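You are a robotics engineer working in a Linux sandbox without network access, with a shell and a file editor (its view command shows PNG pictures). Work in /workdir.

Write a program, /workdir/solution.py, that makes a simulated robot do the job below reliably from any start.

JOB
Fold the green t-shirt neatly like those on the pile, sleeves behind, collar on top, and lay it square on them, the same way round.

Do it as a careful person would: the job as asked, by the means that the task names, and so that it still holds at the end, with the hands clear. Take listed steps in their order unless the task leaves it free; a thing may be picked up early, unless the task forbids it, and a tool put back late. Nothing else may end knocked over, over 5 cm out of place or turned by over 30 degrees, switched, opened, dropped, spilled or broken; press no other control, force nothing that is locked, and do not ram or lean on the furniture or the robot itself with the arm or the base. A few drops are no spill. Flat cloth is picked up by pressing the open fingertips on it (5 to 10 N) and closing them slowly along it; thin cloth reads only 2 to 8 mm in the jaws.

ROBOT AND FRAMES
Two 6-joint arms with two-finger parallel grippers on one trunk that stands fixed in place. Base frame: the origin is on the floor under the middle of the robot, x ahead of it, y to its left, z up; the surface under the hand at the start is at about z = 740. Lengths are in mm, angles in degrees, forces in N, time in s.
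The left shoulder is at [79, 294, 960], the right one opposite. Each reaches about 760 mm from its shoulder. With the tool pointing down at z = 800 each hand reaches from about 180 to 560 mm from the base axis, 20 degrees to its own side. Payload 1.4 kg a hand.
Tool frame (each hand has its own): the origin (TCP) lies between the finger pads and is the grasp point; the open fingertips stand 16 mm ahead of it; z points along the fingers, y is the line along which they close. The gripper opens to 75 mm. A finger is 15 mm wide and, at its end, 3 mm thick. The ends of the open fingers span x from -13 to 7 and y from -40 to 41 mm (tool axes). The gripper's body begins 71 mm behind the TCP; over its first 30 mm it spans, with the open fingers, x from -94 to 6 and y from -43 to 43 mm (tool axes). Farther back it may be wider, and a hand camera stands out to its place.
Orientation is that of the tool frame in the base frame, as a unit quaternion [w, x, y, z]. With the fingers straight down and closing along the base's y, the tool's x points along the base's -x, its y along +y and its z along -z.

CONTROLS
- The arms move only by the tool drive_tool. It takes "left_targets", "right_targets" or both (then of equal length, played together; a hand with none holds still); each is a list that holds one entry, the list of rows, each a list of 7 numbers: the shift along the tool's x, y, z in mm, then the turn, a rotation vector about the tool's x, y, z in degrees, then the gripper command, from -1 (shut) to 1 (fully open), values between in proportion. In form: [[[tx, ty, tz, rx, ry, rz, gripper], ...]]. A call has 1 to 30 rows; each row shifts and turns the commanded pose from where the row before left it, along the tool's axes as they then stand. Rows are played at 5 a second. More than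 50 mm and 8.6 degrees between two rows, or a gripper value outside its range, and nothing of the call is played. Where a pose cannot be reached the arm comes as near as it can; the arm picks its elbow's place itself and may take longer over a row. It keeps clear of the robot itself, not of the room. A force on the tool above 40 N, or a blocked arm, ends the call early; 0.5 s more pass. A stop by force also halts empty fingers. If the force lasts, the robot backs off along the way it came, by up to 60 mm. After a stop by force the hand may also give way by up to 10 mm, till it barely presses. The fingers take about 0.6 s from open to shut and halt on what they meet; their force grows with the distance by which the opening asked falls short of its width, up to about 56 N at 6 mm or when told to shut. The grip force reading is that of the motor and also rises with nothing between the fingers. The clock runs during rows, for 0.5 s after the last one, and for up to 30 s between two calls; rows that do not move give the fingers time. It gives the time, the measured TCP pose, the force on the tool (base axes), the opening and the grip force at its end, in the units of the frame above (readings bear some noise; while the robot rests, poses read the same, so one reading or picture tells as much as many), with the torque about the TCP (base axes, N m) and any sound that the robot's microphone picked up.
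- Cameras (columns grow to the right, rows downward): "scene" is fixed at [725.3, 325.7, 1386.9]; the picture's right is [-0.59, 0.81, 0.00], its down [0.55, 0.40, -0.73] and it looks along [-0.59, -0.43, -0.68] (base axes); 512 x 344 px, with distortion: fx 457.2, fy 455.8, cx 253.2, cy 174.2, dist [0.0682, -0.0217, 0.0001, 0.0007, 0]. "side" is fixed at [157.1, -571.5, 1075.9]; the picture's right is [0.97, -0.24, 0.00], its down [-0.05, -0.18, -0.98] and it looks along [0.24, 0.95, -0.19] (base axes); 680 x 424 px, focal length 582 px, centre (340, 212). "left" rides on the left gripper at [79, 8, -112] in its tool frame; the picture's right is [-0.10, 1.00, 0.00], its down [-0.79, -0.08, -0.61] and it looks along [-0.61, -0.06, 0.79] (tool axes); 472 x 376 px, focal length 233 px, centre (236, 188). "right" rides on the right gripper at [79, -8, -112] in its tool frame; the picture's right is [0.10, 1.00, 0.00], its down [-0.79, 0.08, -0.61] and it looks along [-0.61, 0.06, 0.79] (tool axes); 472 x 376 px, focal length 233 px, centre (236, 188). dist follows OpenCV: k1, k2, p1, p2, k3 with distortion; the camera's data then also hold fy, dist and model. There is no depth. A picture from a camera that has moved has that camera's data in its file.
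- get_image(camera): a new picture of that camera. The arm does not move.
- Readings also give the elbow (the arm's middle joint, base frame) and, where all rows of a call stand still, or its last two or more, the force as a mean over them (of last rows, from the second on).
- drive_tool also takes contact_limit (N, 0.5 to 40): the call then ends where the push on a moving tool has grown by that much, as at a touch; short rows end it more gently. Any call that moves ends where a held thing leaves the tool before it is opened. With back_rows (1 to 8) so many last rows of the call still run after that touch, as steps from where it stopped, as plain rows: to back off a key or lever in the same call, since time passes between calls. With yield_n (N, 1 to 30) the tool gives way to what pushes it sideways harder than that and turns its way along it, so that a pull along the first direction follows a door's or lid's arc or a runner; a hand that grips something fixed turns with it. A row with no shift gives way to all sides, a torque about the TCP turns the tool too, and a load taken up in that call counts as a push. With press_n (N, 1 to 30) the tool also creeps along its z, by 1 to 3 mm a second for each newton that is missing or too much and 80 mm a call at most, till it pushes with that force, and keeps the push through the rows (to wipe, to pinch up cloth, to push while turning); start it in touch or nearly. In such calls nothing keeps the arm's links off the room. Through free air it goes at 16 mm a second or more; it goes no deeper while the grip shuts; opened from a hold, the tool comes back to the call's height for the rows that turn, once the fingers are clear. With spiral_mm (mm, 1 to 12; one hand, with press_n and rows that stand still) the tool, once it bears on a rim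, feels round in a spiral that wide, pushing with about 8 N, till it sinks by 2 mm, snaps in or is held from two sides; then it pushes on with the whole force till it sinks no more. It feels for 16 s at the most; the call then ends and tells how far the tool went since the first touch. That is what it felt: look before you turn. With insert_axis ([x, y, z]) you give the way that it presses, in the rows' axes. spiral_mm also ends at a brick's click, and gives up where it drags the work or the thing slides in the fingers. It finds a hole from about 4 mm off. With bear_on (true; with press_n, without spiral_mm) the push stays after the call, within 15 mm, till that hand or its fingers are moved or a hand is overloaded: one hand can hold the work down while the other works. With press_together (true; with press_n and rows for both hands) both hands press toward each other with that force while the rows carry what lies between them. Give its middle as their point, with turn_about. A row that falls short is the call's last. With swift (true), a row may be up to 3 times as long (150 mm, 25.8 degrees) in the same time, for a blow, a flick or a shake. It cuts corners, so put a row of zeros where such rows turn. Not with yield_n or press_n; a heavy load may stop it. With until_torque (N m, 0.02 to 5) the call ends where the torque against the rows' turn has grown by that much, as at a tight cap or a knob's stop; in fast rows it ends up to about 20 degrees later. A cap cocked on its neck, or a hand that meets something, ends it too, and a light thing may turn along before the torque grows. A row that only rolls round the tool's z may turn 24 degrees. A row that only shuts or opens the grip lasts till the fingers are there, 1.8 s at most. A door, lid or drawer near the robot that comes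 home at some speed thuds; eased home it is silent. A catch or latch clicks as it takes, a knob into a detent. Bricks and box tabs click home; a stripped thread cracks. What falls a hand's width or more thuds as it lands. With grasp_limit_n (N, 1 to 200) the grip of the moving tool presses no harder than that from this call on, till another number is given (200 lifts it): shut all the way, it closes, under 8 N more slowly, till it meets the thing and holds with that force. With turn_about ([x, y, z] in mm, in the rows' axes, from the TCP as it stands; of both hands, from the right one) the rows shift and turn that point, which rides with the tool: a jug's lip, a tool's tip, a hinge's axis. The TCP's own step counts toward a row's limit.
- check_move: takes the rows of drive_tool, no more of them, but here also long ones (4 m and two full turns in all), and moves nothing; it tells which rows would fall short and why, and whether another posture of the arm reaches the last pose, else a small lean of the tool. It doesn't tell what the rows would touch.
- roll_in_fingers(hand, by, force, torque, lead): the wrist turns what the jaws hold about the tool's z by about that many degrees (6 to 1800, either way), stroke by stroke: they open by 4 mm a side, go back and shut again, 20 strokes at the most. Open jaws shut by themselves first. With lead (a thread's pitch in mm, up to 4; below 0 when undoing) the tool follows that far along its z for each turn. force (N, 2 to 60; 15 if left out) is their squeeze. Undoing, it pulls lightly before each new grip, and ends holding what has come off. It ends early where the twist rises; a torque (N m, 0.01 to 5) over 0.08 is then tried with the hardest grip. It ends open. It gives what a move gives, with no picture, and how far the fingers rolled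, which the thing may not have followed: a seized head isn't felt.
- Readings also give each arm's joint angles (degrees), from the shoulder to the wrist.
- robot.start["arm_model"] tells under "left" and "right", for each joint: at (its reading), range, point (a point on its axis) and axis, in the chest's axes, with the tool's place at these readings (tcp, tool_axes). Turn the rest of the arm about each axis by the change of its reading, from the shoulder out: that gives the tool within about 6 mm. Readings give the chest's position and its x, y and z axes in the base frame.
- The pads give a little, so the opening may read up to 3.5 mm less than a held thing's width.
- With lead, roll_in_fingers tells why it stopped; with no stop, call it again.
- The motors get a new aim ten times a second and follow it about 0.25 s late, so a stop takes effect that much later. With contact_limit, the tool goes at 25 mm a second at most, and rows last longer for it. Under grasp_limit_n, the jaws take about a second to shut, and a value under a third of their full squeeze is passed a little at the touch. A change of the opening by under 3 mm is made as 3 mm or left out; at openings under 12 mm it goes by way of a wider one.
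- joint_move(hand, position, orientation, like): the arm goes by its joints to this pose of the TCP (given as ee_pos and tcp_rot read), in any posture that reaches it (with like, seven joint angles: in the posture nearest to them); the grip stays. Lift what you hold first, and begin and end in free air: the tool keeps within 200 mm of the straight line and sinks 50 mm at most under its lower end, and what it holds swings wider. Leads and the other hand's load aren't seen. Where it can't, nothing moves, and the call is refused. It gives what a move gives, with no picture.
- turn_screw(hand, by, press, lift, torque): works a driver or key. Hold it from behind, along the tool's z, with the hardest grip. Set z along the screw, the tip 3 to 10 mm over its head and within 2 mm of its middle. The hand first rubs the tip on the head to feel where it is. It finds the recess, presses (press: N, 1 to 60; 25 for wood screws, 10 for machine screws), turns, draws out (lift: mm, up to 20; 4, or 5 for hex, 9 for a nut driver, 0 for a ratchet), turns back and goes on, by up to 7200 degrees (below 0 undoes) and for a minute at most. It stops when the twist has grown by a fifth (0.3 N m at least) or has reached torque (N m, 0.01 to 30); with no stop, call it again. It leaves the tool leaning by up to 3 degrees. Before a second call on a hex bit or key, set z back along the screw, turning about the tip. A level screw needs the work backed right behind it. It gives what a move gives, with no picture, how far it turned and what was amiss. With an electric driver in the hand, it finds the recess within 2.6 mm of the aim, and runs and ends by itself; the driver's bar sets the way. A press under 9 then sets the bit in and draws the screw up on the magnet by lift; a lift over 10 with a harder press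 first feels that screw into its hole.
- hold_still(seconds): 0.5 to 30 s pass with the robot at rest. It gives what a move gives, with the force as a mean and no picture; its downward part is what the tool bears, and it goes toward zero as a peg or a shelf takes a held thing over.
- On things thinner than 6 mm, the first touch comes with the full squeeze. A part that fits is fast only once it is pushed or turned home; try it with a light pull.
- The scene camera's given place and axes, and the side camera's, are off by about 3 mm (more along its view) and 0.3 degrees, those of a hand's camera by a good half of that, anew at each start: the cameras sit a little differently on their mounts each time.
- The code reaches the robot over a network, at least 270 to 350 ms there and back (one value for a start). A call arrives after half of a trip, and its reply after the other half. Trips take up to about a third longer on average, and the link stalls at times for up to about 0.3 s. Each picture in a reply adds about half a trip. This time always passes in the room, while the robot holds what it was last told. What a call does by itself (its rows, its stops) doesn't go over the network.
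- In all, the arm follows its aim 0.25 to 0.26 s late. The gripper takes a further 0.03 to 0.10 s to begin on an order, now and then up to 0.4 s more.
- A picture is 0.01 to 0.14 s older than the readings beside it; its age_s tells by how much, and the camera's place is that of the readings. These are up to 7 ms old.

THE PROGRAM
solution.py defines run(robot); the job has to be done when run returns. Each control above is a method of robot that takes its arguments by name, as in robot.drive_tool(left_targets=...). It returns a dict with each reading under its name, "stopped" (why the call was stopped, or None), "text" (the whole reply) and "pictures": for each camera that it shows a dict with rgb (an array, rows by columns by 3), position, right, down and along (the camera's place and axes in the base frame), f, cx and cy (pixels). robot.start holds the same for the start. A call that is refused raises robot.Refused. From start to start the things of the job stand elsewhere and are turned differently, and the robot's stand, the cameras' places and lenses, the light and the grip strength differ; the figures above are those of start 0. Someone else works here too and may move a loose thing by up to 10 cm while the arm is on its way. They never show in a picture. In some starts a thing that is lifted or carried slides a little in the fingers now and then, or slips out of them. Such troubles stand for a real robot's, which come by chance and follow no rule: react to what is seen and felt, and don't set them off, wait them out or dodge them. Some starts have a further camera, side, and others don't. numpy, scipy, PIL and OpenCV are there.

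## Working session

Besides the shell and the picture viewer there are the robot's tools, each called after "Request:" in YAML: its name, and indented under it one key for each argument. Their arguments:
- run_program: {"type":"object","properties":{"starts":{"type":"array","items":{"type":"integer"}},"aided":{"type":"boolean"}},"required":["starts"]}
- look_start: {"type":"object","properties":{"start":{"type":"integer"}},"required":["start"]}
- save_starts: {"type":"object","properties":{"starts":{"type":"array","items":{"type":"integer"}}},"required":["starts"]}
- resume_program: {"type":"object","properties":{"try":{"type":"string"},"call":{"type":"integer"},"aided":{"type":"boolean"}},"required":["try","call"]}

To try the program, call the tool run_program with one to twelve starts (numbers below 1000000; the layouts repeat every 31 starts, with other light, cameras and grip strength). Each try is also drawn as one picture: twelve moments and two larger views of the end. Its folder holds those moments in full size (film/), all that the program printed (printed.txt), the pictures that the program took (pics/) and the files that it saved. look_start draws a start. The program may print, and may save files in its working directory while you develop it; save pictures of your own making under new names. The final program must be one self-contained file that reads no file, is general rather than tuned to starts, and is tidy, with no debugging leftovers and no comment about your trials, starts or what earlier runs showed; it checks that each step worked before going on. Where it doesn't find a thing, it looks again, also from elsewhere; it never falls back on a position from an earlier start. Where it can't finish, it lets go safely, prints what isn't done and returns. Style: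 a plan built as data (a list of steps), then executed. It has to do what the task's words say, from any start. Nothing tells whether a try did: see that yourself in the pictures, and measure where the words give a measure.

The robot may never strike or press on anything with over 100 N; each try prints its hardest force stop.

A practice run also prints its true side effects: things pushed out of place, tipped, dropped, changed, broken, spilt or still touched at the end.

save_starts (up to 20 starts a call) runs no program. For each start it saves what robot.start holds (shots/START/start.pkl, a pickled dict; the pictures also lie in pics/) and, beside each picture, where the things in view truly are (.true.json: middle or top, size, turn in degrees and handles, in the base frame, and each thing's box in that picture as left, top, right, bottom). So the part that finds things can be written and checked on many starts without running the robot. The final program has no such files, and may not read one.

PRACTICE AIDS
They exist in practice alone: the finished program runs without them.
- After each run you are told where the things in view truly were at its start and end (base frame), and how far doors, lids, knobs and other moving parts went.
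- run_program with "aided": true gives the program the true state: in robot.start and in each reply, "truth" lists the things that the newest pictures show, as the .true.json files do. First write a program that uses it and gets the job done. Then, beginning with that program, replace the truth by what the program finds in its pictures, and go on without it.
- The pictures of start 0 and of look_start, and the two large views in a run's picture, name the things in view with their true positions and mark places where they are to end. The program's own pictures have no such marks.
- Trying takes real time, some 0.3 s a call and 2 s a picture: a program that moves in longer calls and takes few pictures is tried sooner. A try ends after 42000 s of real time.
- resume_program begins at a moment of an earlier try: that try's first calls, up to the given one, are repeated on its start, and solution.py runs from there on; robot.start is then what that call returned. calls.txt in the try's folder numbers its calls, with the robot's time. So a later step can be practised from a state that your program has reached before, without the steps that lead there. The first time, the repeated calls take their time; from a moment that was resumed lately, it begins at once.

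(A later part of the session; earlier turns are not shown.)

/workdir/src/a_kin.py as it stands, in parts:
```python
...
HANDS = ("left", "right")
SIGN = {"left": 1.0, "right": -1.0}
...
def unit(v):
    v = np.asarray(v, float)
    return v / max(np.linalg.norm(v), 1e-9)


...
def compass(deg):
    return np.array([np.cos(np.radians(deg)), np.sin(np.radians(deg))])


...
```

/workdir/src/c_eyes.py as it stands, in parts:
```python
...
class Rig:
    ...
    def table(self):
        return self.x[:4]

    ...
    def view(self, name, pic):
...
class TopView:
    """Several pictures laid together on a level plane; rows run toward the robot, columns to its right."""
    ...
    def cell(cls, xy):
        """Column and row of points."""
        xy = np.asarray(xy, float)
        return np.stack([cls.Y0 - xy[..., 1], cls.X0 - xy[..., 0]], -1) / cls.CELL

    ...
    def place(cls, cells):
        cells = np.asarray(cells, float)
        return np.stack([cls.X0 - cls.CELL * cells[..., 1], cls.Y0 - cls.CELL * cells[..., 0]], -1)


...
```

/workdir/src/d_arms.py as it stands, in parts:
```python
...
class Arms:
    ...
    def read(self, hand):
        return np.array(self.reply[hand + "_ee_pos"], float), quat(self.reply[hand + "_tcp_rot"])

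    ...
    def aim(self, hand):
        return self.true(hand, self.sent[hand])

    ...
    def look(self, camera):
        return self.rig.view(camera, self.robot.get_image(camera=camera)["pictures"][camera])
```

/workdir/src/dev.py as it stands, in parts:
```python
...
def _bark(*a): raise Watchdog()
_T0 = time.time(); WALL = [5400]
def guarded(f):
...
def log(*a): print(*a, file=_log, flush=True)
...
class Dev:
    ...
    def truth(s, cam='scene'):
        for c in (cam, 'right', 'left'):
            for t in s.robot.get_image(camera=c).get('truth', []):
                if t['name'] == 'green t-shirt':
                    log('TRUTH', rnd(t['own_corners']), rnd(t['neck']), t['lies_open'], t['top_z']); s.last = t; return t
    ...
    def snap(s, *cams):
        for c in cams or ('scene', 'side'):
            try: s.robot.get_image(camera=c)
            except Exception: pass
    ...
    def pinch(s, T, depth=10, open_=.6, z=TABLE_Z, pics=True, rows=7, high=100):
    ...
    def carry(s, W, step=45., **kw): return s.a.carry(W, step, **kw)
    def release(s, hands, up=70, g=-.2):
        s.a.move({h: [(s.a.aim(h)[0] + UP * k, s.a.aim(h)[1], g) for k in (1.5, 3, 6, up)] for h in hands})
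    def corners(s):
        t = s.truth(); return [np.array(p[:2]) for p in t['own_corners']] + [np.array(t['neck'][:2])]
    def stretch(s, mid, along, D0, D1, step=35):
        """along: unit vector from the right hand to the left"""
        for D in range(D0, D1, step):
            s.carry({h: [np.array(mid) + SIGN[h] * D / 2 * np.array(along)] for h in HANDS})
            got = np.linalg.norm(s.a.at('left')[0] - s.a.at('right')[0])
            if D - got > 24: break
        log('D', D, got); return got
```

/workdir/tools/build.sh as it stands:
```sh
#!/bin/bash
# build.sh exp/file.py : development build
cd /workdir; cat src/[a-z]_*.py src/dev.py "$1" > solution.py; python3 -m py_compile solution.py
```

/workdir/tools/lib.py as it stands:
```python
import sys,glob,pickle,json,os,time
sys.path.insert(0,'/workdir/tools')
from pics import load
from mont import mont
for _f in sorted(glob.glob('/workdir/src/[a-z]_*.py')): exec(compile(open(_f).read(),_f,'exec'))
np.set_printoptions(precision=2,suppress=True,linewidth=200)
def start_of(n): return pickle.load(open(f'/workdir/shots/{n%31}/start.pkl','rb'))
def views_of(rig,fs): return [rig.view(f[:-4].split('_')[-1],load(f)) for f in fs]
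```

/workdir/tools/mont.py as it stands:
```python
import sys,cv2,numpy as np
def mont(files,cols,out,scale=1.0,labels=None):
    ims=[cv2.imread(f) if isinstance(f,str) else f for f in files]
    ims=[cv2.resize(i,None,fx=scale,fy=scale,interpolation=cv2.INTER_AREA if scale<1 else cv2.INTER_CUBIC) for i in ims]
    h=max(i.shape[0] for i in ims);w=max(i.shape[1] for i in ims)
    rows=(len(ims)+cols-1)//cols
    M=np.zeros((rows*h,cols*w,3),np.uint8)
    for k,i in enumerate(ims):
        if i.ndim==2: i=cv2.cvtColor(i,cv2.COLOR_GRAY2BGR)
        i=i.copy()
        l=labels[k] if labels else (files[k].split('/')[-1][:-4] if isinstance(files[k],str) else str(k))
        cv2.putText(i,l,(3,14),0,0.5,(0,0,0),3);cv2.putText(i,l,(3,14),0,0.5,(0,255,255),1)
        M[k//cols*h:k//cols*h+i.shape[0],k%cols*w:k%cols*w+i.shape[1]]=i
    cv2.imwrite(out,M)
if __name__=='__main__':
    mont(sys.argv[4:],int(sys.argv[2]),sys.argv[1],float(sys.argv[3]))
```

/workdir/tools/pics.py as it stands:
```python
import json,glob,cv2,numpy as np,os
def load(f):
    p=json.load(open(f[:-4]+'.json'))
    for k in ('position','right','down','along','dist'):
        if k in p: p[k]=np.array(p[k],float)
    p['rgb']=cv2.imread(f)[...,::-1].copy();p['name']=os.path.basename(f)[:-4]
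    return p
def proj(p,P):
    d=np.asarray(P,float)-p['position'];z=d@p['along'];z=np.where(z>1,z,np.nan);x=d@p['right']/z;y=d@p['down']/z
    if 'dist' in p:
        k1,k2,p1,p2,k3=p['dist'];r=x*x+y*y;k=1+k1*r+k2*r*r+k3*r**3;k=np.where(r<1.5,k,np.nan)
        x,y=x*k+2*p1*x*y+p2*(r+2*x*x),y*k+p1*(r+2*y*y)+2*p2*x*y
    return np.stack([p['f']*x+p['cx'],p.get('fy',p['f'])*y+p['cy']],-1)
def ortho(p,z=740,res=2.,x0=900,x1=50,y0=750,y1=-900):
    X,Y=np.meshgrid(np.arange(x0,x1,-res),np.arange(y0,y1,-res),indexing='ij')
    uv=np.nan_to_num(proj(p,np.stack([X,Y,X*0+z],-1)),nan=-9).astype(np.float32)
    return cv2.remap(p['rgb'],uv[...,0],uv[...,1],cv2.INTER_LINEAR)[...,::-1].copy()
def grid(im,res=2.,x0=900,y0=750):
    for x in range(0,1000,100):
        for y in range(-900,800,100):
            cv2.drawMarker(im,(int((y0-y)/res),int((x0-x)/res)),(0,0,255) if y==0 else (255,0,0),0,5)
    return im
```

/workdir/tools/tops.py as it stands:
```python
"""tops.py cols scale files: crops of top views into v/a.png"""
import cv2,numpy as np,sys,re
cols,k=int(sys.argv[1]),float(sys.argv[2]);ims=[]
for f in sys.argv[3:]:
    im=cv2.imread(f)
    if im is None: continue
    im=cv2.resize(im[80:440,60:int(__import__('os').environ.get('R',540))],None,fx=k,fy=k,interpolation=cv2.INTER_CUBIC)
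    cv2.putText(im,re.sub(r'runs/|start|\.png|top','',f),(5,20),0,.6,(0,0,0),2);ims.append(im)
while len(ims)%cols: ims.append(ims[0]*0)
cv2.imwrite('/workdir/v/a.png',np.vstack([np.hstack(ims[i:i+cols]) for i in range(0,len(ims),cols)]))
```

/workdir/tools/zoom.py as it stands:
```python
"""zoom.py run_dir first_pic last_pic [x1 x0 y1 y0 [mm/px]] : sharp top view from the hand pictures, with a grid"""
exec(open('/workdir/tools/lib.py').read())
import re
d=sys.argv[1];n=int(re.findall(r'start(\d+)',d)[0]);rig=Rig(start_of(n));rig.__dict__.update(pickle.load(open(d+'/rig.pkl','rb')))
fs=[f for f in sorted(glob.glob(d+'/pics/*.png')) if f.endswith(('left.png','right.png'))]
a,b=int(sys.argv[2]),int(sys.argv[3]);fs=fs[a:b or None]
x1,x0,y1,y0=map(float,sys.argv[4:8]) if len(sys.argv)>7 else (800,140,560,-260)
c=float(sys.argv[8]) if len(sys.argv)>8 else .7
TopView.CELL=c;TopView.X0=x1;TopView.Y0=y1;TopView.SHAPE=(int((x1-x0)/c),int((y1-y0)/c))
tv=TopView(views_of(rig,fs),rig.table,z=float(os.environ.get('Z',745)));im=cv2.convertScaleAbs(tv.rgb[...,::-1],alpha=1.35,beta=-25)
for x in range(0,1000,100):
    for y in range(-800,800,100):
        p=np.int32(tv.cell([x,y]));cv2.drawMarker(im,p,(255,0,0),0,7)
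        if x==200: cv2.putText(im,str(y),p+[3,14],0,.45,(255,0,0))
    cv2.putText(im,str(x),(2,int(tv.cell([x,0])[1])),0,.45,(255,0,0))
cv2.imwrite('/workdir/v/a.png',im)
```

```bash
cd /workdir; cat > src/e_cloth.py <<'E'


# ---------------------------------------------------------------- finding the shirt

# One side of a flat t-shirt: mm inward from the side seam, mm up from the hem.
SIDE = np.array([(200, 0), (0, 0), (0, 404), (-47, 396), (-118, 543), (61, 618), (126, 638), (195, 661)], float)


def along_line(corners, step=12.):
    """Points along a polyline, and the normals to its left."""
    points, normals = [], []
    for a, b in zip(corners, corners[1:]):
        n = max(1, int(np.linalg.norm(b - a) / step))
        points += [a + (b - a) * (i + .5) / n for i in range(n)]
        normals += [unit(b - a)[::-1] * [-1, 1]] * n
    return np.array(points), np.array(normals)


def spin(deg):
    c, s = compass(deg)
    return np.array([[c, -s], [s, c]])


class Blob:
    """A patch of cloth in a top view."""

    def __init__(self, mask):
        self.mask = mask
        self.area = float(mask.sum()) * TopView.CELL ** 2
        self.middle = TopView.place(np.argwhere(mask).mean(0)[::-1])
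        rim = max(cv2.findContours(np.uint8(mask), cv2.RETR_EXTERNAL, cv2.CHAIN_APPROX_NONE)[0], key=len)
        self.rim = TopView.place(rim[:, 0])
        self.field = (ndi.distance_transform_edt(~mask) - ndi.distance_transform_edt(mask) + mask - .5) * TopView.CELL

    def outside(self, points):
        """How far points lie outside the cloth; below zero they lie on it."""
        cells = TopView.cell(points)
        return ndi.map_coordinates(self.field, [cells[..., 1], cells[..., 0]], order=1, mode="nearest")

    def extreme(self, direction):
        reach = self.rim @ unit(direction)
        return self.rim[reach > reach.max() - 2].mean(0)

    def edge(self, inside, direction, most=400.):
        """Where the cloth ends, going from a point in a direction."""
        way = inside + np.arange(0, most)[:, None] * unit(direction)
        off = self.outside(way) > 0
        return way[off.argmax() if off.any() else -1]

    def match(self, points, normals, angles, least_x):
        """Lays a piece of outline, whose origin is a point of it, on the rim: origin, turn, and each point's miss."""
        def misses(origins, deg):
            p, n = origins[..., None, :] + points @ spin(deg).T, normals @ spin(deg).T
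            miss = np.maximum(np.abs(self.outside(p + 7 * n) - 7), np.abs(self.outside(p - 7 * n) + 7))
            return np.where(p[..., 0] < least_x, 6., miss)

        def cost(origins, deg, scale):
            m = misses(origins, deg)
            return (m * m / (m * m + scale ** 2)).mean(-1)

        starts = self.rim[::5]
        costs = np.array([cost(starts, deg, 18.) for deg in angles])
        i, j = np.unravel_index(costs.argmin(), costs.shape)
        origin, deg = starts[j], angles[i]
        grid = np.stack(np.meshgrid(np.arange(-3, 4.), np.arange(-3, 4.)), -1).reshape(-1, 2)
        for step in (6, 3, 1.5, .7):
            turns = deg + step * np.arange(-3, 4) / 6
            costs = np.array([cost(origin + step * grid, d, 6 + step) for d in turns])
            i, j = np.unravel_index(costs.argmin(), costs.shape)
            origin, deg = origin + step * grid[j], turns[i]
        return origin, deg, misses(origin, deg)


class Side:
    """The side of the shirt that faces the robot, with the collar to the robot's right."""

    def __init__(self, blob, table):
        points, normals = along_line(SIDE * [1, -1])
        self.origin, self.turn, miss = blob.match(points, -normals, np.arange(-40, 41, 4.), table[0] + 4)
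        self.fit = float(np.mean(miss < 9))
        self.miss, self.points = miss, self.origin + points @ spin(self.turn).T

    def at(self, inward, up):
        return self.origin + spin(self.turn) @ [inward, -up]


def blobs(top):
    """The patches of cloth in a top view, from left to right."""
    label, count = ndi.label(top.cloth)
    masks = [label == i for i in range(1, count + 1)]
    return sorted((Blob(m) for m in masks if m.sum() * TopView.CELL ** 2 > 15000), key=lambda b: -b.middle[1])
E
cat > /tmp/t.py <<'E'
exec(open('/workdir/tools/lib.py').read())
import types
d=pickle.load(open('runs/012_start0/top00.pkl','rb'))
top=types.SimpleNamespace(cloth=d['cloth'][:,::-1].copy())
B=blobs(top);print([(b.middle,b.area) for b in B])
t=time.time();s=Side(B[-1],d['table']);print(time.time()-t,s.origin,s.turn,s.fit,s.miss.round())
E
python3 /tmp/t.py
```

```text
[(array([514.14, 209.86]), 98640.0), (array([ 465.3 , -387.39]), 258124.0)]
0.04296731948852539 [ 166.5 -595.2] -24.9 0.8586956521739131 [14. 14. 14. 14. 14. 13. 14. 13. 14. 14. 14. 14. 13.  6.  6.  6.  6.  6.  6.  6.  6.  6.  6.  6.  6.  6.  6.  6.  6.  6.  6.  6.  6.  6.  6.  6.  6.  6.  6.  6.  6.  6.  6.  6.  6.  6.  6.  6.  6.
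  6.  6.  6.  6.  6.  6.  6.  6.  6.  6.  6.  6.  6.  6.  6.  6.  6.  6.  6.  6.  6.  6.  6.  6.  6.  6.  6.  6.  6.  6.  6.  6.  6.  6.  6.  6.  6.  6.  6.  6.  6.  6.  6.]
```

```bash
cd /workdir; python3 - <<'E'
s=open('src/e_cloth.py').read()
s=s.replace("return np.where(p[..., 0] < least_x, 6., miss)","return np.where(p[..., 0] < least_x, np.nan, miss)")
s=s.replace("return (m * m / (m * m + scale ** 2)).mean(-1)","return np.nan_to_num(m * m / (m * m + scale ** 2), nan=.4).mean(-1)")
s=s.replace("float(np.mean(miss < 9))","float(np.mean(miss[~np.isnan(miss)] < 9))")
open('src/e_cloth.py','w').write(s)
E
python3 /tmp/t.py
cat > exp/e6.py <<'E'
def heap_points(d):
    P0=np.array([334+193j,448+83j,302+122j,417+260j,537+116j]);P=np.array([complex(*p) for p in d.corners()])
    r=np.vdot(P0-P0.mean(),P-P.mean());r/=abs(r)
    def f(x,y): z=(complex(x,y)-P0.mean())*r+P.mean();return np.array([z.real,z.imag])
    return f,np.degrees(np.angle(r))
def both(d,path,yc,D,**k): return d.carry({h:[(w[0],yc+SIGN[h]*D/2,w[1]) for w in path] for h in HANDS},**k)
@guarded
def run(robot):
    WALL[0]=2400
    d=Dev(robot);a=d.a;yc=min(130,d.rig.table[3]-330)
    f,rot=heap_points(d);sh=f(550,200)
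    if np.linalg.norm(sh-[60,-300])>605:
        goal=np.array([min(sh[0],480),0]);goal[1]=-300+np.sqrt(590**2-(goal[0]-60)**2);goal[1]=min(goal[1],sh[1])
        tip=f(385,-132);d.pinch({'right':(tip,rot)},open_=.8)
        d.carry({'right':[(*tip,790),(*(tip+(goal-sh)*1.15),790)]});d.release(['right']);d.top()
        f,rot=heap_points(d);sh=f(550,200)
    d.pinch({'right':(sh,rot+19)})
    p=a.aim('right')[0]
    d.carry({'right':[(p[0],p[1],830),(p[0]+10,p[1]-70,950)]});d.snap()
    H1,H2,S1,S2,N=d.corners();a.look('left')
    d.pinch({'left':(H1+12*compass(rot),rot-20)},open_=.3)
    p=a.aim('right')[0]
    d.carry({'right':[(p[0],p[1]-40,980),(420,yc-190,1050,0)],'left':[(*a.aim('left')[0][:2],850),(420,yc+190,1050,0)]})
    D=d.stretch((420,yc,1050),(0,1,0),490,660)+5;d.snap();d.truth()
    both(d,[(380,1290),(275,1280)],yc,D);d.snap();d.truth()
    both(d,[(270,1200),(380,1080),(580,880),(690,785)],yc,D)
    d.snap();d.release(HANDS);top,t=d.top()
    s=Side(blobs(top)[0],d.rig.table);log('side',s.origin,s.turn,s.fit,s.miss.round())
    if s.fit<.7: return
    d.pinch({'left':(s.at(110,20),s.turn+90),'right':(s.at(110,613),s.turn+90)},open_=.3)
    d.carry({h:[a.aim(h)[0]+[0,0,60]] for h in HANDS})
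    D=d.stretch((420,yc,950),(0,1,0),590,700,20)+5;d.snap();d.truth()
    both(d,[(380,1270),(275,1260)],yc,D);d.snap();d.truth()
    both(d,[(260,1190),(340,1110),(580,880),(680,790),(690,772)],yc,D)
    d.snap();d.release(HANDS);top,t=d.top()
E
tools/build.sh exp/e6.py; python3 tools/dry.py 0 4; cut -c1-200 /tmp/dry/x_start0/log.txt | tail -32
```

```text
[(array([514.14, 209.86]), 98640.0), (array([ 465.3 , -387.39]), 258124.0)]
0.04544878005981445 [280.5 -58.5] 0.25 0.9518072289156626 [ 1.  1.  1.  1.  3.  3.  3.  1.  3.  1.  1.  1.  1.  1.  1. 11. 10. 10. 10.  8.  8.  6.  4.  2.  0.  0.  2.  2.  2.  2.  2.  2.  2.  1.  0.  1.  1.  2.  1.  2.  1.  1.  1.  1.  1.  1.  1.  2.  2.
  4.  4.  3.  2.  1.  1.  2.  2.  3.  5. nan nan nan nan nan nan nan nan nan  5.  4.  5.  4.  4.  3.  2.  2.  1.  1.  1.  1.  1.  1.  5.  5.  3.  3.  1.  3.  4.  5.  5.  5.]
le "solution.py", line 696, in pinch
    y, lean = s.grasp_tool(h, xy, yaw, z); R = tool(y, lean); s.yaw[h] = y
              ~~~~~~~~~~~~^^^^^^^^^^^^^^^
  File "solution.py", line 691, in grasp_tool
    if cost.min() > 1e3: raise ValueError('out of reach %s %s' % (h, rnd(xy)))
                         ^^^^^^^^^^^^^^^^^^^^^^^^^^^^^^^^^^^^^^^^^^^^^^^^^^^^^
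ValueError: out of reach right [550, 200]

0 sim 29 cpu 0.6 0 slack
4 sim 65 cpu 1.4 0 slack
 14.0s real   0 rows 2 [''] | l [370, 203, 1117] lean 24 err [0, 0, 0] F [0, 0, -2] gap 75.0 | r [370, -203, 1117] lean 24 err [0, 0, 0] F [1, 0, 0] gap 75.0
 15.2s real   0 rows 2 [''] | l [381, 93, 1110] lean 22 err [0, 0, 0] F [0, 0, -2] gap 75.0 | r [381, -93, 1110] lean 22 err [0, 0, 0] F [1, 0, 0] gap 75.0
fit 0.9 [ 195.   895.  -704.   592.     0.     0.    -0.1    0.     0.     0.     0.     0.     0.     0.     0.     0.     0.     0.    -0.1    0.     0.     0.     0.     0.     0.     0.     0.    
    0.     0.     0.     0.     0.     0.     0. ]
TRUTH [[334, 193, 741], [448, 83, 745], [302, 122, 744], [417, 260, 741]] [537, 116, 741] 0.24 818.0
pinch right [385, -132] asked 0 yaw 2 lean 0.0
 17.0s real   0 rows 5 [''] | r [385, -132, 856] lean 0 err [0, 0, 0] F [1, 0, 0] gap 67.5
 18.6s real   0 rows 4 [''] | r [385, -132, 746] lean 0 err [0, 0, 0] F [1, 0, 0] gap 67.5
 21.0s real   0 rows 8 [''] | r [385, -132, 746] lean 0 err [0, 0, 0] F [1, 0, 0] gap 6.0
 22.8s real   0 rows 5 [''] | r [304, -231, 790] lean 0 err [0, 0, 0] F [1, 0, 0] gap 6.0
 24.6s real   0 rows 5 [''] | r [304, -231, 860] lean 0 err [0, 0, 0] F [1, 0, 0] gap 30.0
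 26.6s real   0 rows 6 [''] | l [400, 270, 1090] lean 16 err [0, 0, 0] F [0, 0, -2] gap 75.0 | r [399, -250, 1094] lean 15 err [0, 0, 0] F [1, 0, 0] gap 75.0
 27.8s real   0 rows 2 [''] | l [393, 203, 1116] lean 24 err [0, 0, 0] F [0, 0, -2] gap 75.0 | r [392, -198, 1120] lean 26 err [0, 0, 0] F [1, 0, 0] gap 75.0
 29.0s real   0 rows 2 [''] | l [384, 100, 1113] lean 23 err [0, 0, 0] F [0, 0, -2] gap 75.0 | r [384, -100, 1113] lean 23 err [0, 0, 0] F [1, 0, 0] gap 75.0
TRUTH [[334, 193, 741], [448, 83, 745], [302, 122, 744], [417, 260, 741]] [537, 116, 741] 0.24 818.0
TRUTH [[334, 193, 741], [448, 83, 745], [302, 122, 744], [417, 260, 741]] [537, 116, 741] 0.24 818.0
Traceback (most recent call last):
  File "solution.py", line 621, in run
    try: f(robot)
         ~^^^^^^^
  File "solution.py", line 733, in run
    d.pinch({'right':(sh,rot+19)})
    ~~~~~~~^^^^^^^^^^^^^^^^^^^^^^^
  File "solution.py", line 696, in pinch
    y, lean = s.grasp_tool(h, xy, yaw, z); R = tool(y, lean); s.yaw[h] = y
              ~~~~~~~~~~~~^^^^^^^^^^^^^^^
  File "solution.py", line 691, in grasp_tool
    if cost.min() > 1e3: raise ValueError('out of reach %s %s' % (h, rnd(xy)))
                         ^^^^^^^^^^^^^^^^^^^^^^^^^^^^^^^^^^^^^^^^^^^^^^^^^^^^^
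ValueError: out of reach right [550, 200]

wall 0
```

```bash
cd /workdir; python3 - <<'E'
s=open('exp/e6.py').read()
s=s.replace("    if s.fit<.7: return\n","    if DRY: s.origin,s.turn=np.array([320,yc+290.]),0\n    elif s.fit<.7: return\n")
open('exp/e6.py','w').write(s)
s=open('src/dev.py').read()
s=s.replace("_T0 = time.time();","DRY = os.getcwd().startswith('/tmp/dry'); _T0 = time.time();")
open('src/dev.py','w').write(s)
E
tools/build.sh exp/e6.py; python3 tools/dry.py 4; cut -c1-170 /tmp/dry/x_start4/log.txt | grep -v TRUTH | tail -n +13 | sed 's/err \[0, 0, 0\] F \[[-0-9, ]*\]//g; s/real   0//'
```

```text
4 sim 95 cpu 1.9 0 slack
pinch right [325, -192] asked -3 yaw -2 lean 0.0
 17.0s  rows 5 [''] | r [325, -192, 856] lean 0  gap 67.5
 18.6s  rows 4 [''] | r [325, -192, 746] lean 0  gap 67.5
 21.0s  rows 8 [''] | r [325, -192, 746] lean 0  gap 6.0
 22.2s  rows 2 [''] | r [291, -210, 790] lean 0  gap 6.0
 24.0s  rows 5 [''] | r [291, -210, 860] lean 0  gap 30.0
 26.0s  rows 6 [''] | l [400, 270, 1090] lean 16  gap 75.0 | r [399, -250, 1094] lean 15  gap 75.0
 27.2s  rows 2 [''] | l [393, 203, 1116] lean 24  gap 75.0 | r [392, -198, 1120] lean 26  gap 75.0
 28.4s  rows 2 [''] | l [384, 100, 1113] lean 23  gap 75.0 | r [384, -100, 1113] lean 23  gap 75.0
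pinch right [510, 130] asked 15 yaw 18 lean 35.0
 30.4s  rows 6 [''] | r [501, 127, 853] lean 35  gap 60.0
 32.0s  rows 4 [''] | r [501, 127, 743] lean 34  gap 60.0
 34.4s  rows 8 [''] | r [501, 127, 743] lean 34  gap 6.0
 36.4s  rows 6 [''] | r [511, 57, 950] lean 35  gap 6.0
pinch left [306, 135] asked -23 yaw -23 lean 0.0
 38.4s  rows 6 [''] | l [306, 135, 856] lean 0  gap 48.8
 40.0s  rows 4 [''] | l [306, 135, 746] lean 0  gap 48.8
 42.4s  rows 8 [''] | l [306, 135, 746] lean 0  gap 6.0
 45.6s  rows 12 [''] | r [420, -60, 1050] lean 28  gap 6.0 | l [420, 320, 1050] lean 16  gap 6.0
 46.8s  rows 2 [''] | l [420, 375, 1050] lean 15  gap 6.0 | r [420, -115, 1050] lean 28  gap 6.0
 47.8s  rows 1 [''] | l [420, 393, 1050] lean 15  gap 6.0 | r [420, -133, 1050] lean 28  gap 6.0
 48.8s  rows 1 [''] | l [420, 410, 1050] lean 15  gap 6.0 | r [420, -150, 1050] lean 28  gap 6.0
 49.8s  rows 1 [''] | l [420, 428, 1050] lean 15  gap 6.0 | r [420, -168, 1050] lean 28  gap 6.0
 50.8s  rows 1 [''] | l [420, 445, 1050] lean 15  gap 6.0 | r [420, -185, 1050] lean 28  gap 6.0
D 630 630.0101228125092
 54.0s  rows 12 [''] | l [275, 448, 1280] lean 60  gap 6.0 | r [275, -188, 1280] lean 62  gap 6.0
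 58.4s  rows 18 [''] | l [690, 448, 785] lean 43  gap 6.0 | r [690, -188, 785] lean 43  gap 6.0
 60.2s  rows 5 [''] | l [690, 448, 855] lean 43  gap 30.0 | r [690, -188, 855] lean 43  gap 30.0
 62.2s  rows 6 [''] | l [400, 270, 1090] lean 16  gap 75.0 | r [399, -250, 1094] lean 15  gap 75.0
 63.4s  rows 2 [''] | l [393, 203, 1116] lean 24  gap 75.0 | r [392, -198, 1120] lean 26  gap 75.0
 64.6s  rows 2 [''] | l [384, 100, 1113] lean 23  gap 75.0 | r [384, -100, 1113] lean 23  gap 75.0
side [377.8 240.8] -35.016666666666666 0.3170731707317073 [18. 25. 28. 19. 12.  6.  3.  2.  2.  7. 10. 15. 11.  2. 10. 18. 18. 10.  2.  6. 12.  8. 10. 14.  6. 16. 12.  3.
 nan nan nan nan nan nan nan nan nan nan nan nan nan nan nan nan nan nan nan nan nan nan nan nan nan nan nan nan nan nan nan nan nan nan nan nan nan nan nan nan nan nan n
pinch left [430, 400] asked 90 yaw 90 lean 0.0
pinch right [430, -193] asked 90 yaw 91 lean 0.0
 67.4s  rows 10 [''] | l [430, 400, 856] lean 0  gap 48.8 | r [430, -193, 856] lean 0  gap 48.8
 69.0s  rows 4 [''] | l [430, 400, 746] lean 0  gap 48.8 | r [430, -193, 746] lean 0  gap 48.8
 71.4s  rows 8 [''] | l [430, 400, 746] lean 0  gap 6.0 | r [430, -193, 746] lean 0  gap 6.0
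 72.6s  rows 2 [''] | l [430, 400, 806] lean 0  gap 6.0 | r [430, -193, 806] lean 0  gap 6.0
 74.2s  rows 4 [''] | l [420, 425, 950] lean 0  gap 6.0 | r [420, -165, 950] lean 0  gap 6.0
 75.2s  rows 1 [''] | l [420, 435, 950] lean 0  gap 6.0 | r [420, -175, 950] lean 0  gap 6.0
 76.2s  rows 1 [''] | l [420, 445, 950] lean 0  gap 6.0 | r [420, -185, 950] lean 0  gap 6.0
 77.2s  rows 1 [''] | l [420, 455, 950] lean 0  gap 6.0 | r [420, -195, 950] lean 0  gap 6.0
 78.2s  rows 1 [''] | l [420, 465, 950] lean 0  gap 6.0 | r [420, -205, 950] lean 0  gap 6.0
 79.2s  rows 1 [''] | l [420, 475, 950] lean 0  gap 6.0 | r [420, -215, 950] lean 0  gap 6.0
D 690 689.9906248400304
 82.8s  rows 14 [''] | l [275, 477, 1260] lean 53  gap 6.0 | r [275, -217, 1260] lean 53  gap 6.0
 87.4s  rows 19 [''] | l [690, 477, 772] lean 35  gap 6.0 | r [690, -217, 772] lean 32  gap 6.0
 89.2s  rows 5 [''] | l [690, 477, 842] lean 35  gap 30.0 | r [690, -217, 842] lean 32  gap 30.0
 92.2s  rows 11 [''] | l [400, 270, 1090] lean 16  gap 75.0 | r [399, -250, 1094] lean 15  gap 75.0
 93.4s  rows 2 [''] | l [393, 203, 1116] lean 24  gap 75.0 | r [392, -198, 1120] lean 26  gap 75.0
 94.6s  rows 2 [''] | l [384, 100, 1113] lean 23  gap 75.0 | r [384, -100, 1113] lean 23  gap 75.0
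wall 1
```

Request:
run_program:
  starts: [0,4]
  aided: true

```text
start 0: the program ran to its end; ended at 94 s after 91 calls; force stops 0; side effects: none; picture: runs/013_start0/film.png
truly, at the start (base frame, mm): green t-shirt middle [424.0, 78.0, 761.0], its own corners (two of the hem, then the upper outer ends) [[334.0, 193.0, 741.0], [448.0, 83.0, 745.0], [302.0, 122.0, 744.0], [417.0, 260.0, 741.0]], the middle of its top edge [537.0, 116.0, 741.0], 24% lying open
truly, at the end (base frame, mm): green t-shirt middle [517.0, 78.0, 749.0], its own corners (two of the hem, then the upper outer ends) [[739.0, 433.0, 742.0], [301.0, 419.0, 742.0], [259.0, -105.0, 746.0], [641.0, -57.0, 741.0]], the middle of its top edge [516.0, -108.0, 742.0], 74% lying open

start 4: the program ran to its end; ended at 104 s after 96 calls; force stops 0; side effects: none; picture: runs/013_start4/film.png
truly, at the start (base frame, mm): green t-shirt middle [377.0, 16.0, 761.0], its own corners (two of the hem, then the upper outer ends) [[294.0, 136.0, 741.0], [401.0, 20.0, 745.0], [257.0, 67.0, 744.0], [380.0, 197.0, 741.0]], the middle of its top edge [492.0, 46.0, 741.0], 24% lying open; folded green t-shirt middle [439.0, -482.0, 769.0], turned -80.0 degrees; folded green t-shirt middle [441.0, -470.0, 749.0], turned -82.0 degrees
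truly, at the end (base frame, mm): green t-shirt middle [360.0, -19.0, 758.0], its own corners (two of the hem, then the upper outer ends) [[285.0, 120.0, 742.0], [384.0, -20.0, 745.0], [245.0, 44.0, 744.0], [388.0, 195.0, 741.0]], the middle of its top edge [486.0, 22.0, 741.0], 26% lying open
Traceback (most recent call last):
  File "solution.py", line 621, in run
    try: f(robot)
         ~^^^^^^^
  File "solution.py", line 744, in run
    s=Side(blobs(top)[0],d.rig.table);log('side',s.origin,s.turn,s.fit,s.miss.round())
           ~~~~~~~~~~^^^
IndexError: list index out of range
```

```bash
cd /workdir; for s in 0 4; do echo == $s; tail -n +11 runs/013_start$s/log.txt | cut -c1-200 | grep -v 'gap 7[45]'; done; python3 tools/tops.py 3 1 runs/013_start0/top*.png runs/013_start4/top*.png
```

```text
== 0
fit 0.9032907991940899 [ 195.4  891.5 -704.1  590.    -0.4    0.3   -1.     0.5   -1.1   -1.2    6.1    0.1   -0.2   -1.4   -0.1   -0.2    0.     0.    -0.5    0.3    0.4    1.5   -0.    -0.1    0.1  
   -0.     0.    -0.5    0.7   -0.3    0.1   -0.1]
TRUTH [[334, 193, 741], [448, 83, 745], [302, 122, 744], [417, 260, 741]] [537, 116, 741] 0.24 818.0
pinch right [385, -132] asked 0 yaw 2 lean 0.0
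 28.4s real   2 rows 5  | r [388, -132, 862] lean 0 err [3, 0, 6] F [5, 2, 1] gap 68.0
 30.0s real  14 rows 4  | r [390, -128, 762] lean 1 err [5, 4, 17] F [1, 0, 8] gap 67.8
 32.9s real  61 rows 8  | r [391, -122, 761] lean 2 err [6, 10, 15] F [-3, 0, 6] gap 6.3
 35.2s real  49 rows 5  | r [306, -226, 788] lean 0 err [2, 5, -2] F [4, 3, -2] gap 6.1
 37.0s real  38 rows 5  | r [302, -229, 855] lean 0 err [-3, 2, -5] F [1, 0, -2] gap 30.0
TRUTH [[307, 106, 742], [401, -39, 745], [265, 31, 744], [457, 218, 741]] [504, 2, 741] 0.28 807.0
TRUTH [[307, 106, 742], [401, -39, 745], [265, 31, 744], [457, 218, 741]] [504, 2, 741] 0.28 807.0
pinch right [535, 79] asked 7 yaw 8 lean 35.0
 47.9s real   1 rows 6  | r [525, 74, 855] lean 39 err [-1, -4, 2] F [0, -3, 1] gap 60.0
 49.5s real  11 rows 4  | r [532, 82, 760] lean 36 err [5, 4, 17] F [-1, 0, 3] gap 60.0
 52.9s real  75 rows 8  | r [533, 84, 759] lean 36 err [6, 6, 16] F [1, 0, 3] gap 4.6
 55.4s real  53 rows 6  | r [534, 7, 933] lean 31 err [-2, 0, -17] F [0, 0, -4] gap 4.6
TRUTH [[308, 106, 742], [401, -39, 745], [265, 31, 744], [546, 31, 790]] [489, 16, 764] 0.22 950.0
pinch left [320, 104] asked -31 yaw -32 lean 0.0
 59.6s real  49 rows 7  | l [323, 102, 863] lean 0 err [3, -1, 6] F [1, 0, 2] gap 49.0
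 61.2s real  33 rows 4  | l [323, 100, 763] lean 0 err [3, -3, 16] F [-3, 2, 10] gap 49.0
 64.1s real  57 rows 8  | l [319, 95, 763] lean 2 err [0, -8, 16] F [-2, 0, 10] gap 6.7
 68.0s real  85 rows 12  | r [423, -58, 1046] lean 32 err [3, 2, -4] F [4, 3, 3] gap 4.6 | l [419, 318, 1045] lean 14 err [-1, -2, -5] F [4, -1, 1] gap 5.3
 69.2s real  27 rows 2  | l [417, 372, 1050] lean 15 err [-2, -3, 0] F [-9, -3, -7] gap 5.3 | r [419, -112, 1045] lean 32 err [-1, 3, -5] F [7, 5, 4] gap 4.6
 70.2s real  21 rows 1  | l [418, 388, 1049] lean 15 err [-2, -4, -1] F [-8, -4, -7] gap 5.3 | r [419, -129, 1046] lean 32 err [-1, 3, -4] F [5, 4, 4] gap 4.6
 71.3s real  21 rows 1  | l [416, 401, 1049] lean 15 err [-4, -9, -1] F [-6, -4, -6] gap 5.3 | r [421, -143, 1047] lean 32 err [1, 7, -3] F [4, 4, 2] gap 4.6
 72.3s real  20 rows 1  | l [415, 410, 1049] lean 15 err [-4, -17, -1] F [-7, -7, -7] gap 5.5 | r [421, -154, 1048] lean 32 err [0, 13, -2] F [4, 6, 2] gap 4.6
D 595 564.5120157735166
TRUTH [[409, 418, 1026], [536, 196, 750], [513, 105, 745], [441, -90, 916]] [436, -94, 889] 0.26 1065.0
 76.9s real  67 rows 12  | l [276, 406, 1277] lean 60 err [1, -8, -3] F [3, -5, 5] gap 5.5 | r [279, -148, 1281] lean 60 err [4, 7, 1] F [3, -1, -1] gap 4.6
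TRUTH [[281, 423, 1260], [283, 406, 852], [251, -111, 747], [339, -77, 1165]] [295, -107, 1093] 0.11 1294.0
 82.7s real  90 rows 18  | l [688, 406, 786] lean 42 err [-2, -8, 1] F [-15, -2, 2] gap 5.5 | r [689, -145, 791] lean 43 err [-1, 10, 6] F [-14, 0, 0] gap 4.6
 85.5s real  41 rows 5  | l [686, 411, 832] lean 40 err [-4, -4, -23] F [-2, -2, -4] gap 29.4 | r [687, -152, 840] lean 41 err [-3, 3, -15] F [6, 1, -2] gap 30.6
TRUTH [[739, 433, 742], [301, 419, 742], [259, -105, 746], [641, -57, 741]] [516, -108, 742] 0.74 791.0
side [296.5 408.8] 1.3666666666666667 0.5617977528089888 [ 0.  0.  2.  2.  1.  1.  1.  2.  0.  0.  1.  1.  1.  1.  0.  4.  4.  4.  2.  1.  2.  1.  1.  2.  2.  2.  1.  1.  1.  1.  0.  0.  0.  1.  1.  2
  9. 22. 36. 38. 37. 37. 37. 33. 28. 25. 24. 30. 38. 48. nan nan nan 61. 55. 50. 43. 36. 28. 21. 15. 11. 10. 11. 11. 12. 14. 19. 23. 28. 36. 44. 48. 54. 60. 62. 66. 70. 77.]
wall 1030
== 4
fit 0.7250733137829912 [140.6 830.  541.6 500.6   0.1  -0.5  -0.1  -0.1   1.5  -1.3  -3.8   0.8  -0.4   1.    0.   -0.    0.    0.2  -0.1  -0.3  -1.4  -0.1   0.5  -1.5   0.5  -0.7  -0.   -0.2  -0.   -
   0.    0. ]
TRUTH [[294, 136, 741], [401, 20, 745], [257, 67, 744], [380, 197, 741]] [492, 46, 741] 0.24 818.0
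pinch right [325, -192] asked -3 yaw -2 lean 0.0
 31.3s real   1 rows 5  | r [329, -192, 858] lean 0 err [5, 0, 2] F [-3, -2, 1] gap 68.0
 33.0s real  13 rows 4  | r [331, -189, 759] lean 0 err [6, 2, 13] F [-2, -2, 11] gap 67.8
 36.1s real  65 rows 8  | r [332, -181, 758] lean 3 err [8, 11, 12] F [0, 2, 8] gap 6.1
 38.5s real  56 rows 2  | r [292, -203, 790] lean 1 err [2, 7, 0] F [4, 2, -2] gap 5.4
 40.4s real  40 rows 5  | r [287, -208, 855] lean 0 err [-4, 2, -5] F [0, 0, -2] gap 30.4
TRUTH [[285, 120, 742], [384, -20, 745], [245, 44, 744], [388, 195, 741]] [486, 22, 741] 0.26 808.0
TRUTH [[285, 120, 742], [384, -20, 745], [245, 44, 744], [388, 195, 741]] [486, 22, 741] 0.26 808.0
pinch right [504, 101] asked 12 yaw 12 lean 30.0
 52.2s real   2 rows 6 ['right hand out of reach, approached as far as the arm can: row 6 (row 6: the arm would meet the other arm; sho'] | r [481, 77, 878] lean 29 err [-16, -22, 24] F [-11, -10, -2]
 53.3s real   1 rows 4 ['right hand out of reach, approached as far as the arm can: row 1 (row 1: the arm would meet the other arm; sho'] | r [481, 78, 880] lean 29 err [-16, -21, 135] F [-6, -6, -1] 
 55.5s real   1 rows 11 ['right hand out of reach, approached as far as the arm can: row 1 (row 1: the arm would meet the other arm; sho'] | r [485, 80, 881] lean 30 err [-12, -19, 136] F [-5, -5, -1]
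 57.1s real   1 rows 5 ['right hand out of reach, approached as far as the arm can: row 1 (row 1: the arm would meet the other arm; sho'] | r [485, 80, 881] lean 30 err [-12, -19, 136] F [1, 1, 2] gap
 58.2s real   1 rows 5 ['right hand out of reach, approached as far as the arm can: row 1 (row 1: the arm would meet the other arm; sho'] | r [485, 80, 881] lean 30 err [-12, -19, 136] F [2, 0, 1] gap
 59.8s real   1 rows 6 ['right hand out of reach, approached as far as the arm can: row 1 (row 1: the arm would meet the other arm; sho'] | r [485, 80, 881] lean 30 err [-9, 69, -69] F [1, 1, 1] gap 0
TRUTH [[285, 120, 742], [384, -20, 745], [245, 44, 744], [388, 195, 741]] [486, 22, 741] 0.26 808.0
pinch left [297, 119] asked -26 yaw -27 lean 0.0
 63.6s real   1 rows 6 ['left hand out of reach, approached as far as the arm can: row 1 (row 1: the arm would meet the other arm; shor'] | l [374, 102, 1113] lean 23 err [80, -14, 259] F [-3, 1, -2] 
 64.7s real   1 rows 17 ['left hand out of reach, approached as far as the arm can: row 1 (row 1: the arm would meet the other arm; shor'] | l [374, 103, 1112] lean 23 err [80, -13, 367] F [-2, 1, 1] 
 66.9s real   2 rows 21 ['left hand out of reach, approached as far as the arm can: row 1 (row 1: the arm would meet the other arm; shor'] | l [373, 102, 1111] lean 23 err [80, -14, 366] F [-1, 2, 0] 
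 68.5s real   1 rows 15 ['left hand out of reach, approached as far as the arm can: row 1 (row 1: the arm would meet the other arm; shor'] | l [374, 103, 1110] lean 23 err [81, -13, 365] F [-1, 0, 0] 
 70.8s real   2 rows 15 ['left hand out of reach, approached as far as the arm can: row 7 (row 7: the arm would meet the other arm; shor'] | l [342, 109, 958] lean 15 err [48, -9, 212] F [1, 1, 4] gap
 72.6s real   1 rows 14 ['left hand out of reach, approached as far as the arm can: row 1 (row 1: the arm would meet the other arm; shor'] | r [485, 73, 889] lean 30 err [66, 132, -159] F [7, 7, 2] ga
 75.2s real   2 rows 8  | l [419, 374, 1046] lean 17 err [-1, -1, -4] F [-1, 0, 0] gap 0.0 | r [420, -115, 1056] lean 26 err [0, 0, 6] F [3, 1, -1] gap 0.0
 76.5s real   1 rows 2  | l [420, 392, 1043] lean 14 err [0, -1, -7] F [-4, -1, -3] gap 0.0 | r [420, -135, 1057] lean 26 err [0, -2, 7] F [6, 4, 5] gap 0.0
 77.6s real   1 rows 1  | l [422, 407, 1048] lean 16 err [2, -3, -2] F [-6, -4, -5] gap 0.0 | r [419, -151, 1057] lean 26 err [-1, -1, 7] F [5, 2, 4] gap 0.0
 78.7s real   1 rows 1  | l [421, 425, 1046] lean 15 err [1, -3, -4] F [-8, -4, -6] gap 0.0 | r [418, -169, 1057] lean 25 err [-2, -2, 7] F [1, 2, 2] gap 0.0
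 80.0s real   1 rows 2  | l [422, 444, 1043] lean 17 err [2, -1, -7] F [9, 5, 6] gap 0.0 | r [419, -188, 1059] lean 26 err [-1, -3, 9] F [4, 2, 3] gap 0.0
D 630 632.1938509882349
TRUTH [[285, 120, 742], [384, -20, 745], [245, 44, 744], [388, 195, 741]] [486, 22, 741] 0.26 808.0
 84.8s real   2 rows 11  | l [280, 447, 1281] lean 61 err [5, -2, 1] F [3, 0, 4] gap 0.0 | r [272, -194, 1291] lean 62 err [-3, -6, 11] F [0, -2, 5] gap 0.0
TRUTH [[285, 120, 742], [384, -20, 745], [245, 44, 744], [388, 195, 741]] [486, 22, 741] 0.26 808.0
 91.1s real   4 rows 18  | l [692, 450, 786] lean 43 err [2, 2, 1] F [-12, -1, 2] gap 0.0 | r [694, -188, 805] lean 44 err [4, 0, 20] F [-17, -1, 2] gap 0.0
 94.2s real   1 rows 5  | l [689, 449, 834] lean 42 err [-1, 0, -21] F [0, 1, -4] gap 30.0 | r [689, -190, 856] lean 43 err [-1, -1, 0] F [-8, 0, -2] gap 30.0
TRUTH [[285, 120, 742], [384, -20, 745], [245, 44, 744], [388, 195, 741]] [486, 22, 741] 0.26 808.0
Traceback (most recent call last):
  File "solution.py", line 621, in run
    try: f(robot)
         ~^^^^^^^
  File "solution.py", line 744, in run
    s=Side(blobs(top)[0],d.rig.table);log('side',s.origin,s.turn,s.fit,s.miss.round())
           ~~~~~~~~~~^^^
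IndexError: list index out of range

wall 294
```

View /workdir/v/a.png

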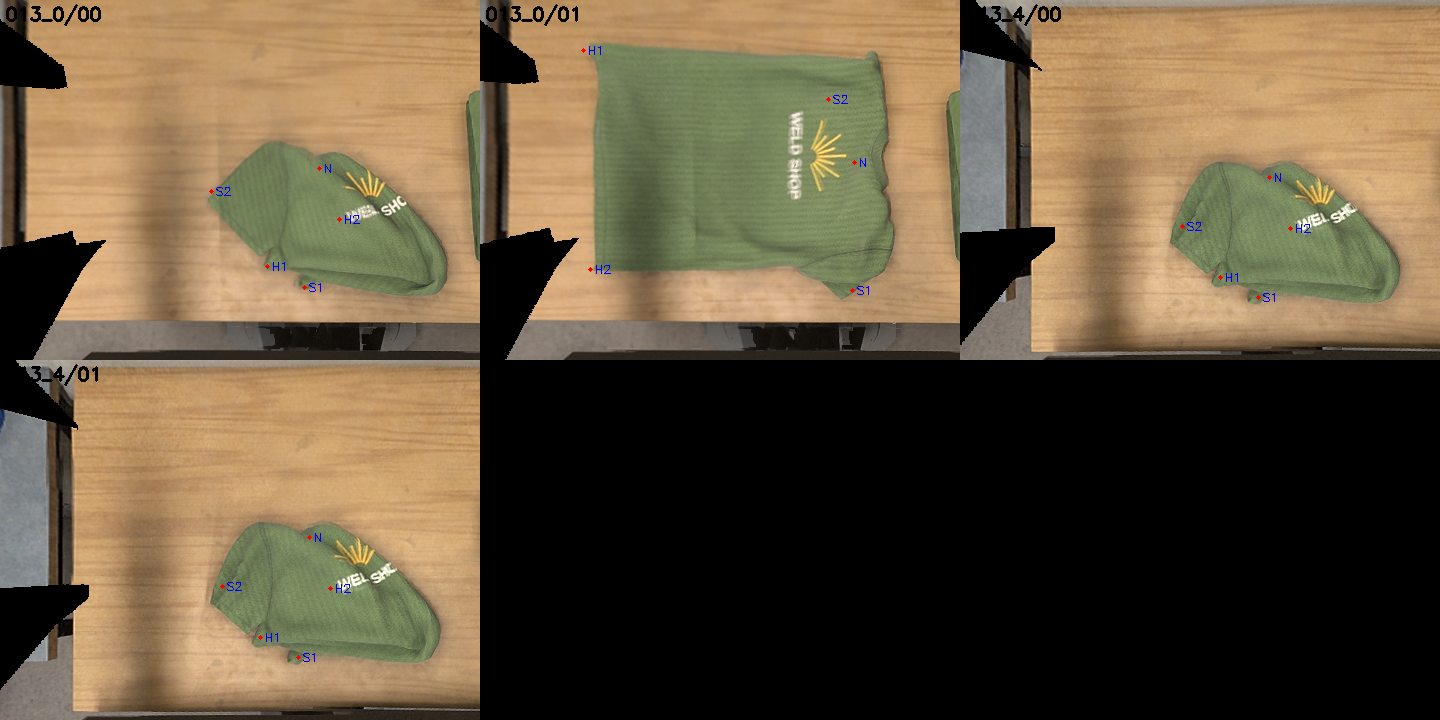

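```bash
cd /workdir; python3 tools/zoom.py runs/013_start0 -7 0 800 160 500 -260 .8; ls runs/013_start0/pics/*.png | tail -28 | xargs -n1 basename | tr '\n' ' '; python3 tools/mont.py v/b.png 3 .8 $(ls runs/013_start0/pics/*.png | grep -E 'side' | tail -4) $(ls runs/013_start0/pics/*.png | grep -E 'right' | sed -n '16,17p')
```

```text
051_right.png 053_left.png 054_right.png 056_left.png 057_scene.png 060_right.png 063_right.png 065_scene.png 066_side.png 067_scene.png 068_left.png 071_left.png 074_left.png 081_scene.png 082_side.png 083_scene.png 085_scene.png 086_side.png 087_scene.png 089_scene.png 090_side.png 093_left.png 094_right.png 097_left.png 098_right.png 100_left.png 101_right.png 102_left.png 
```

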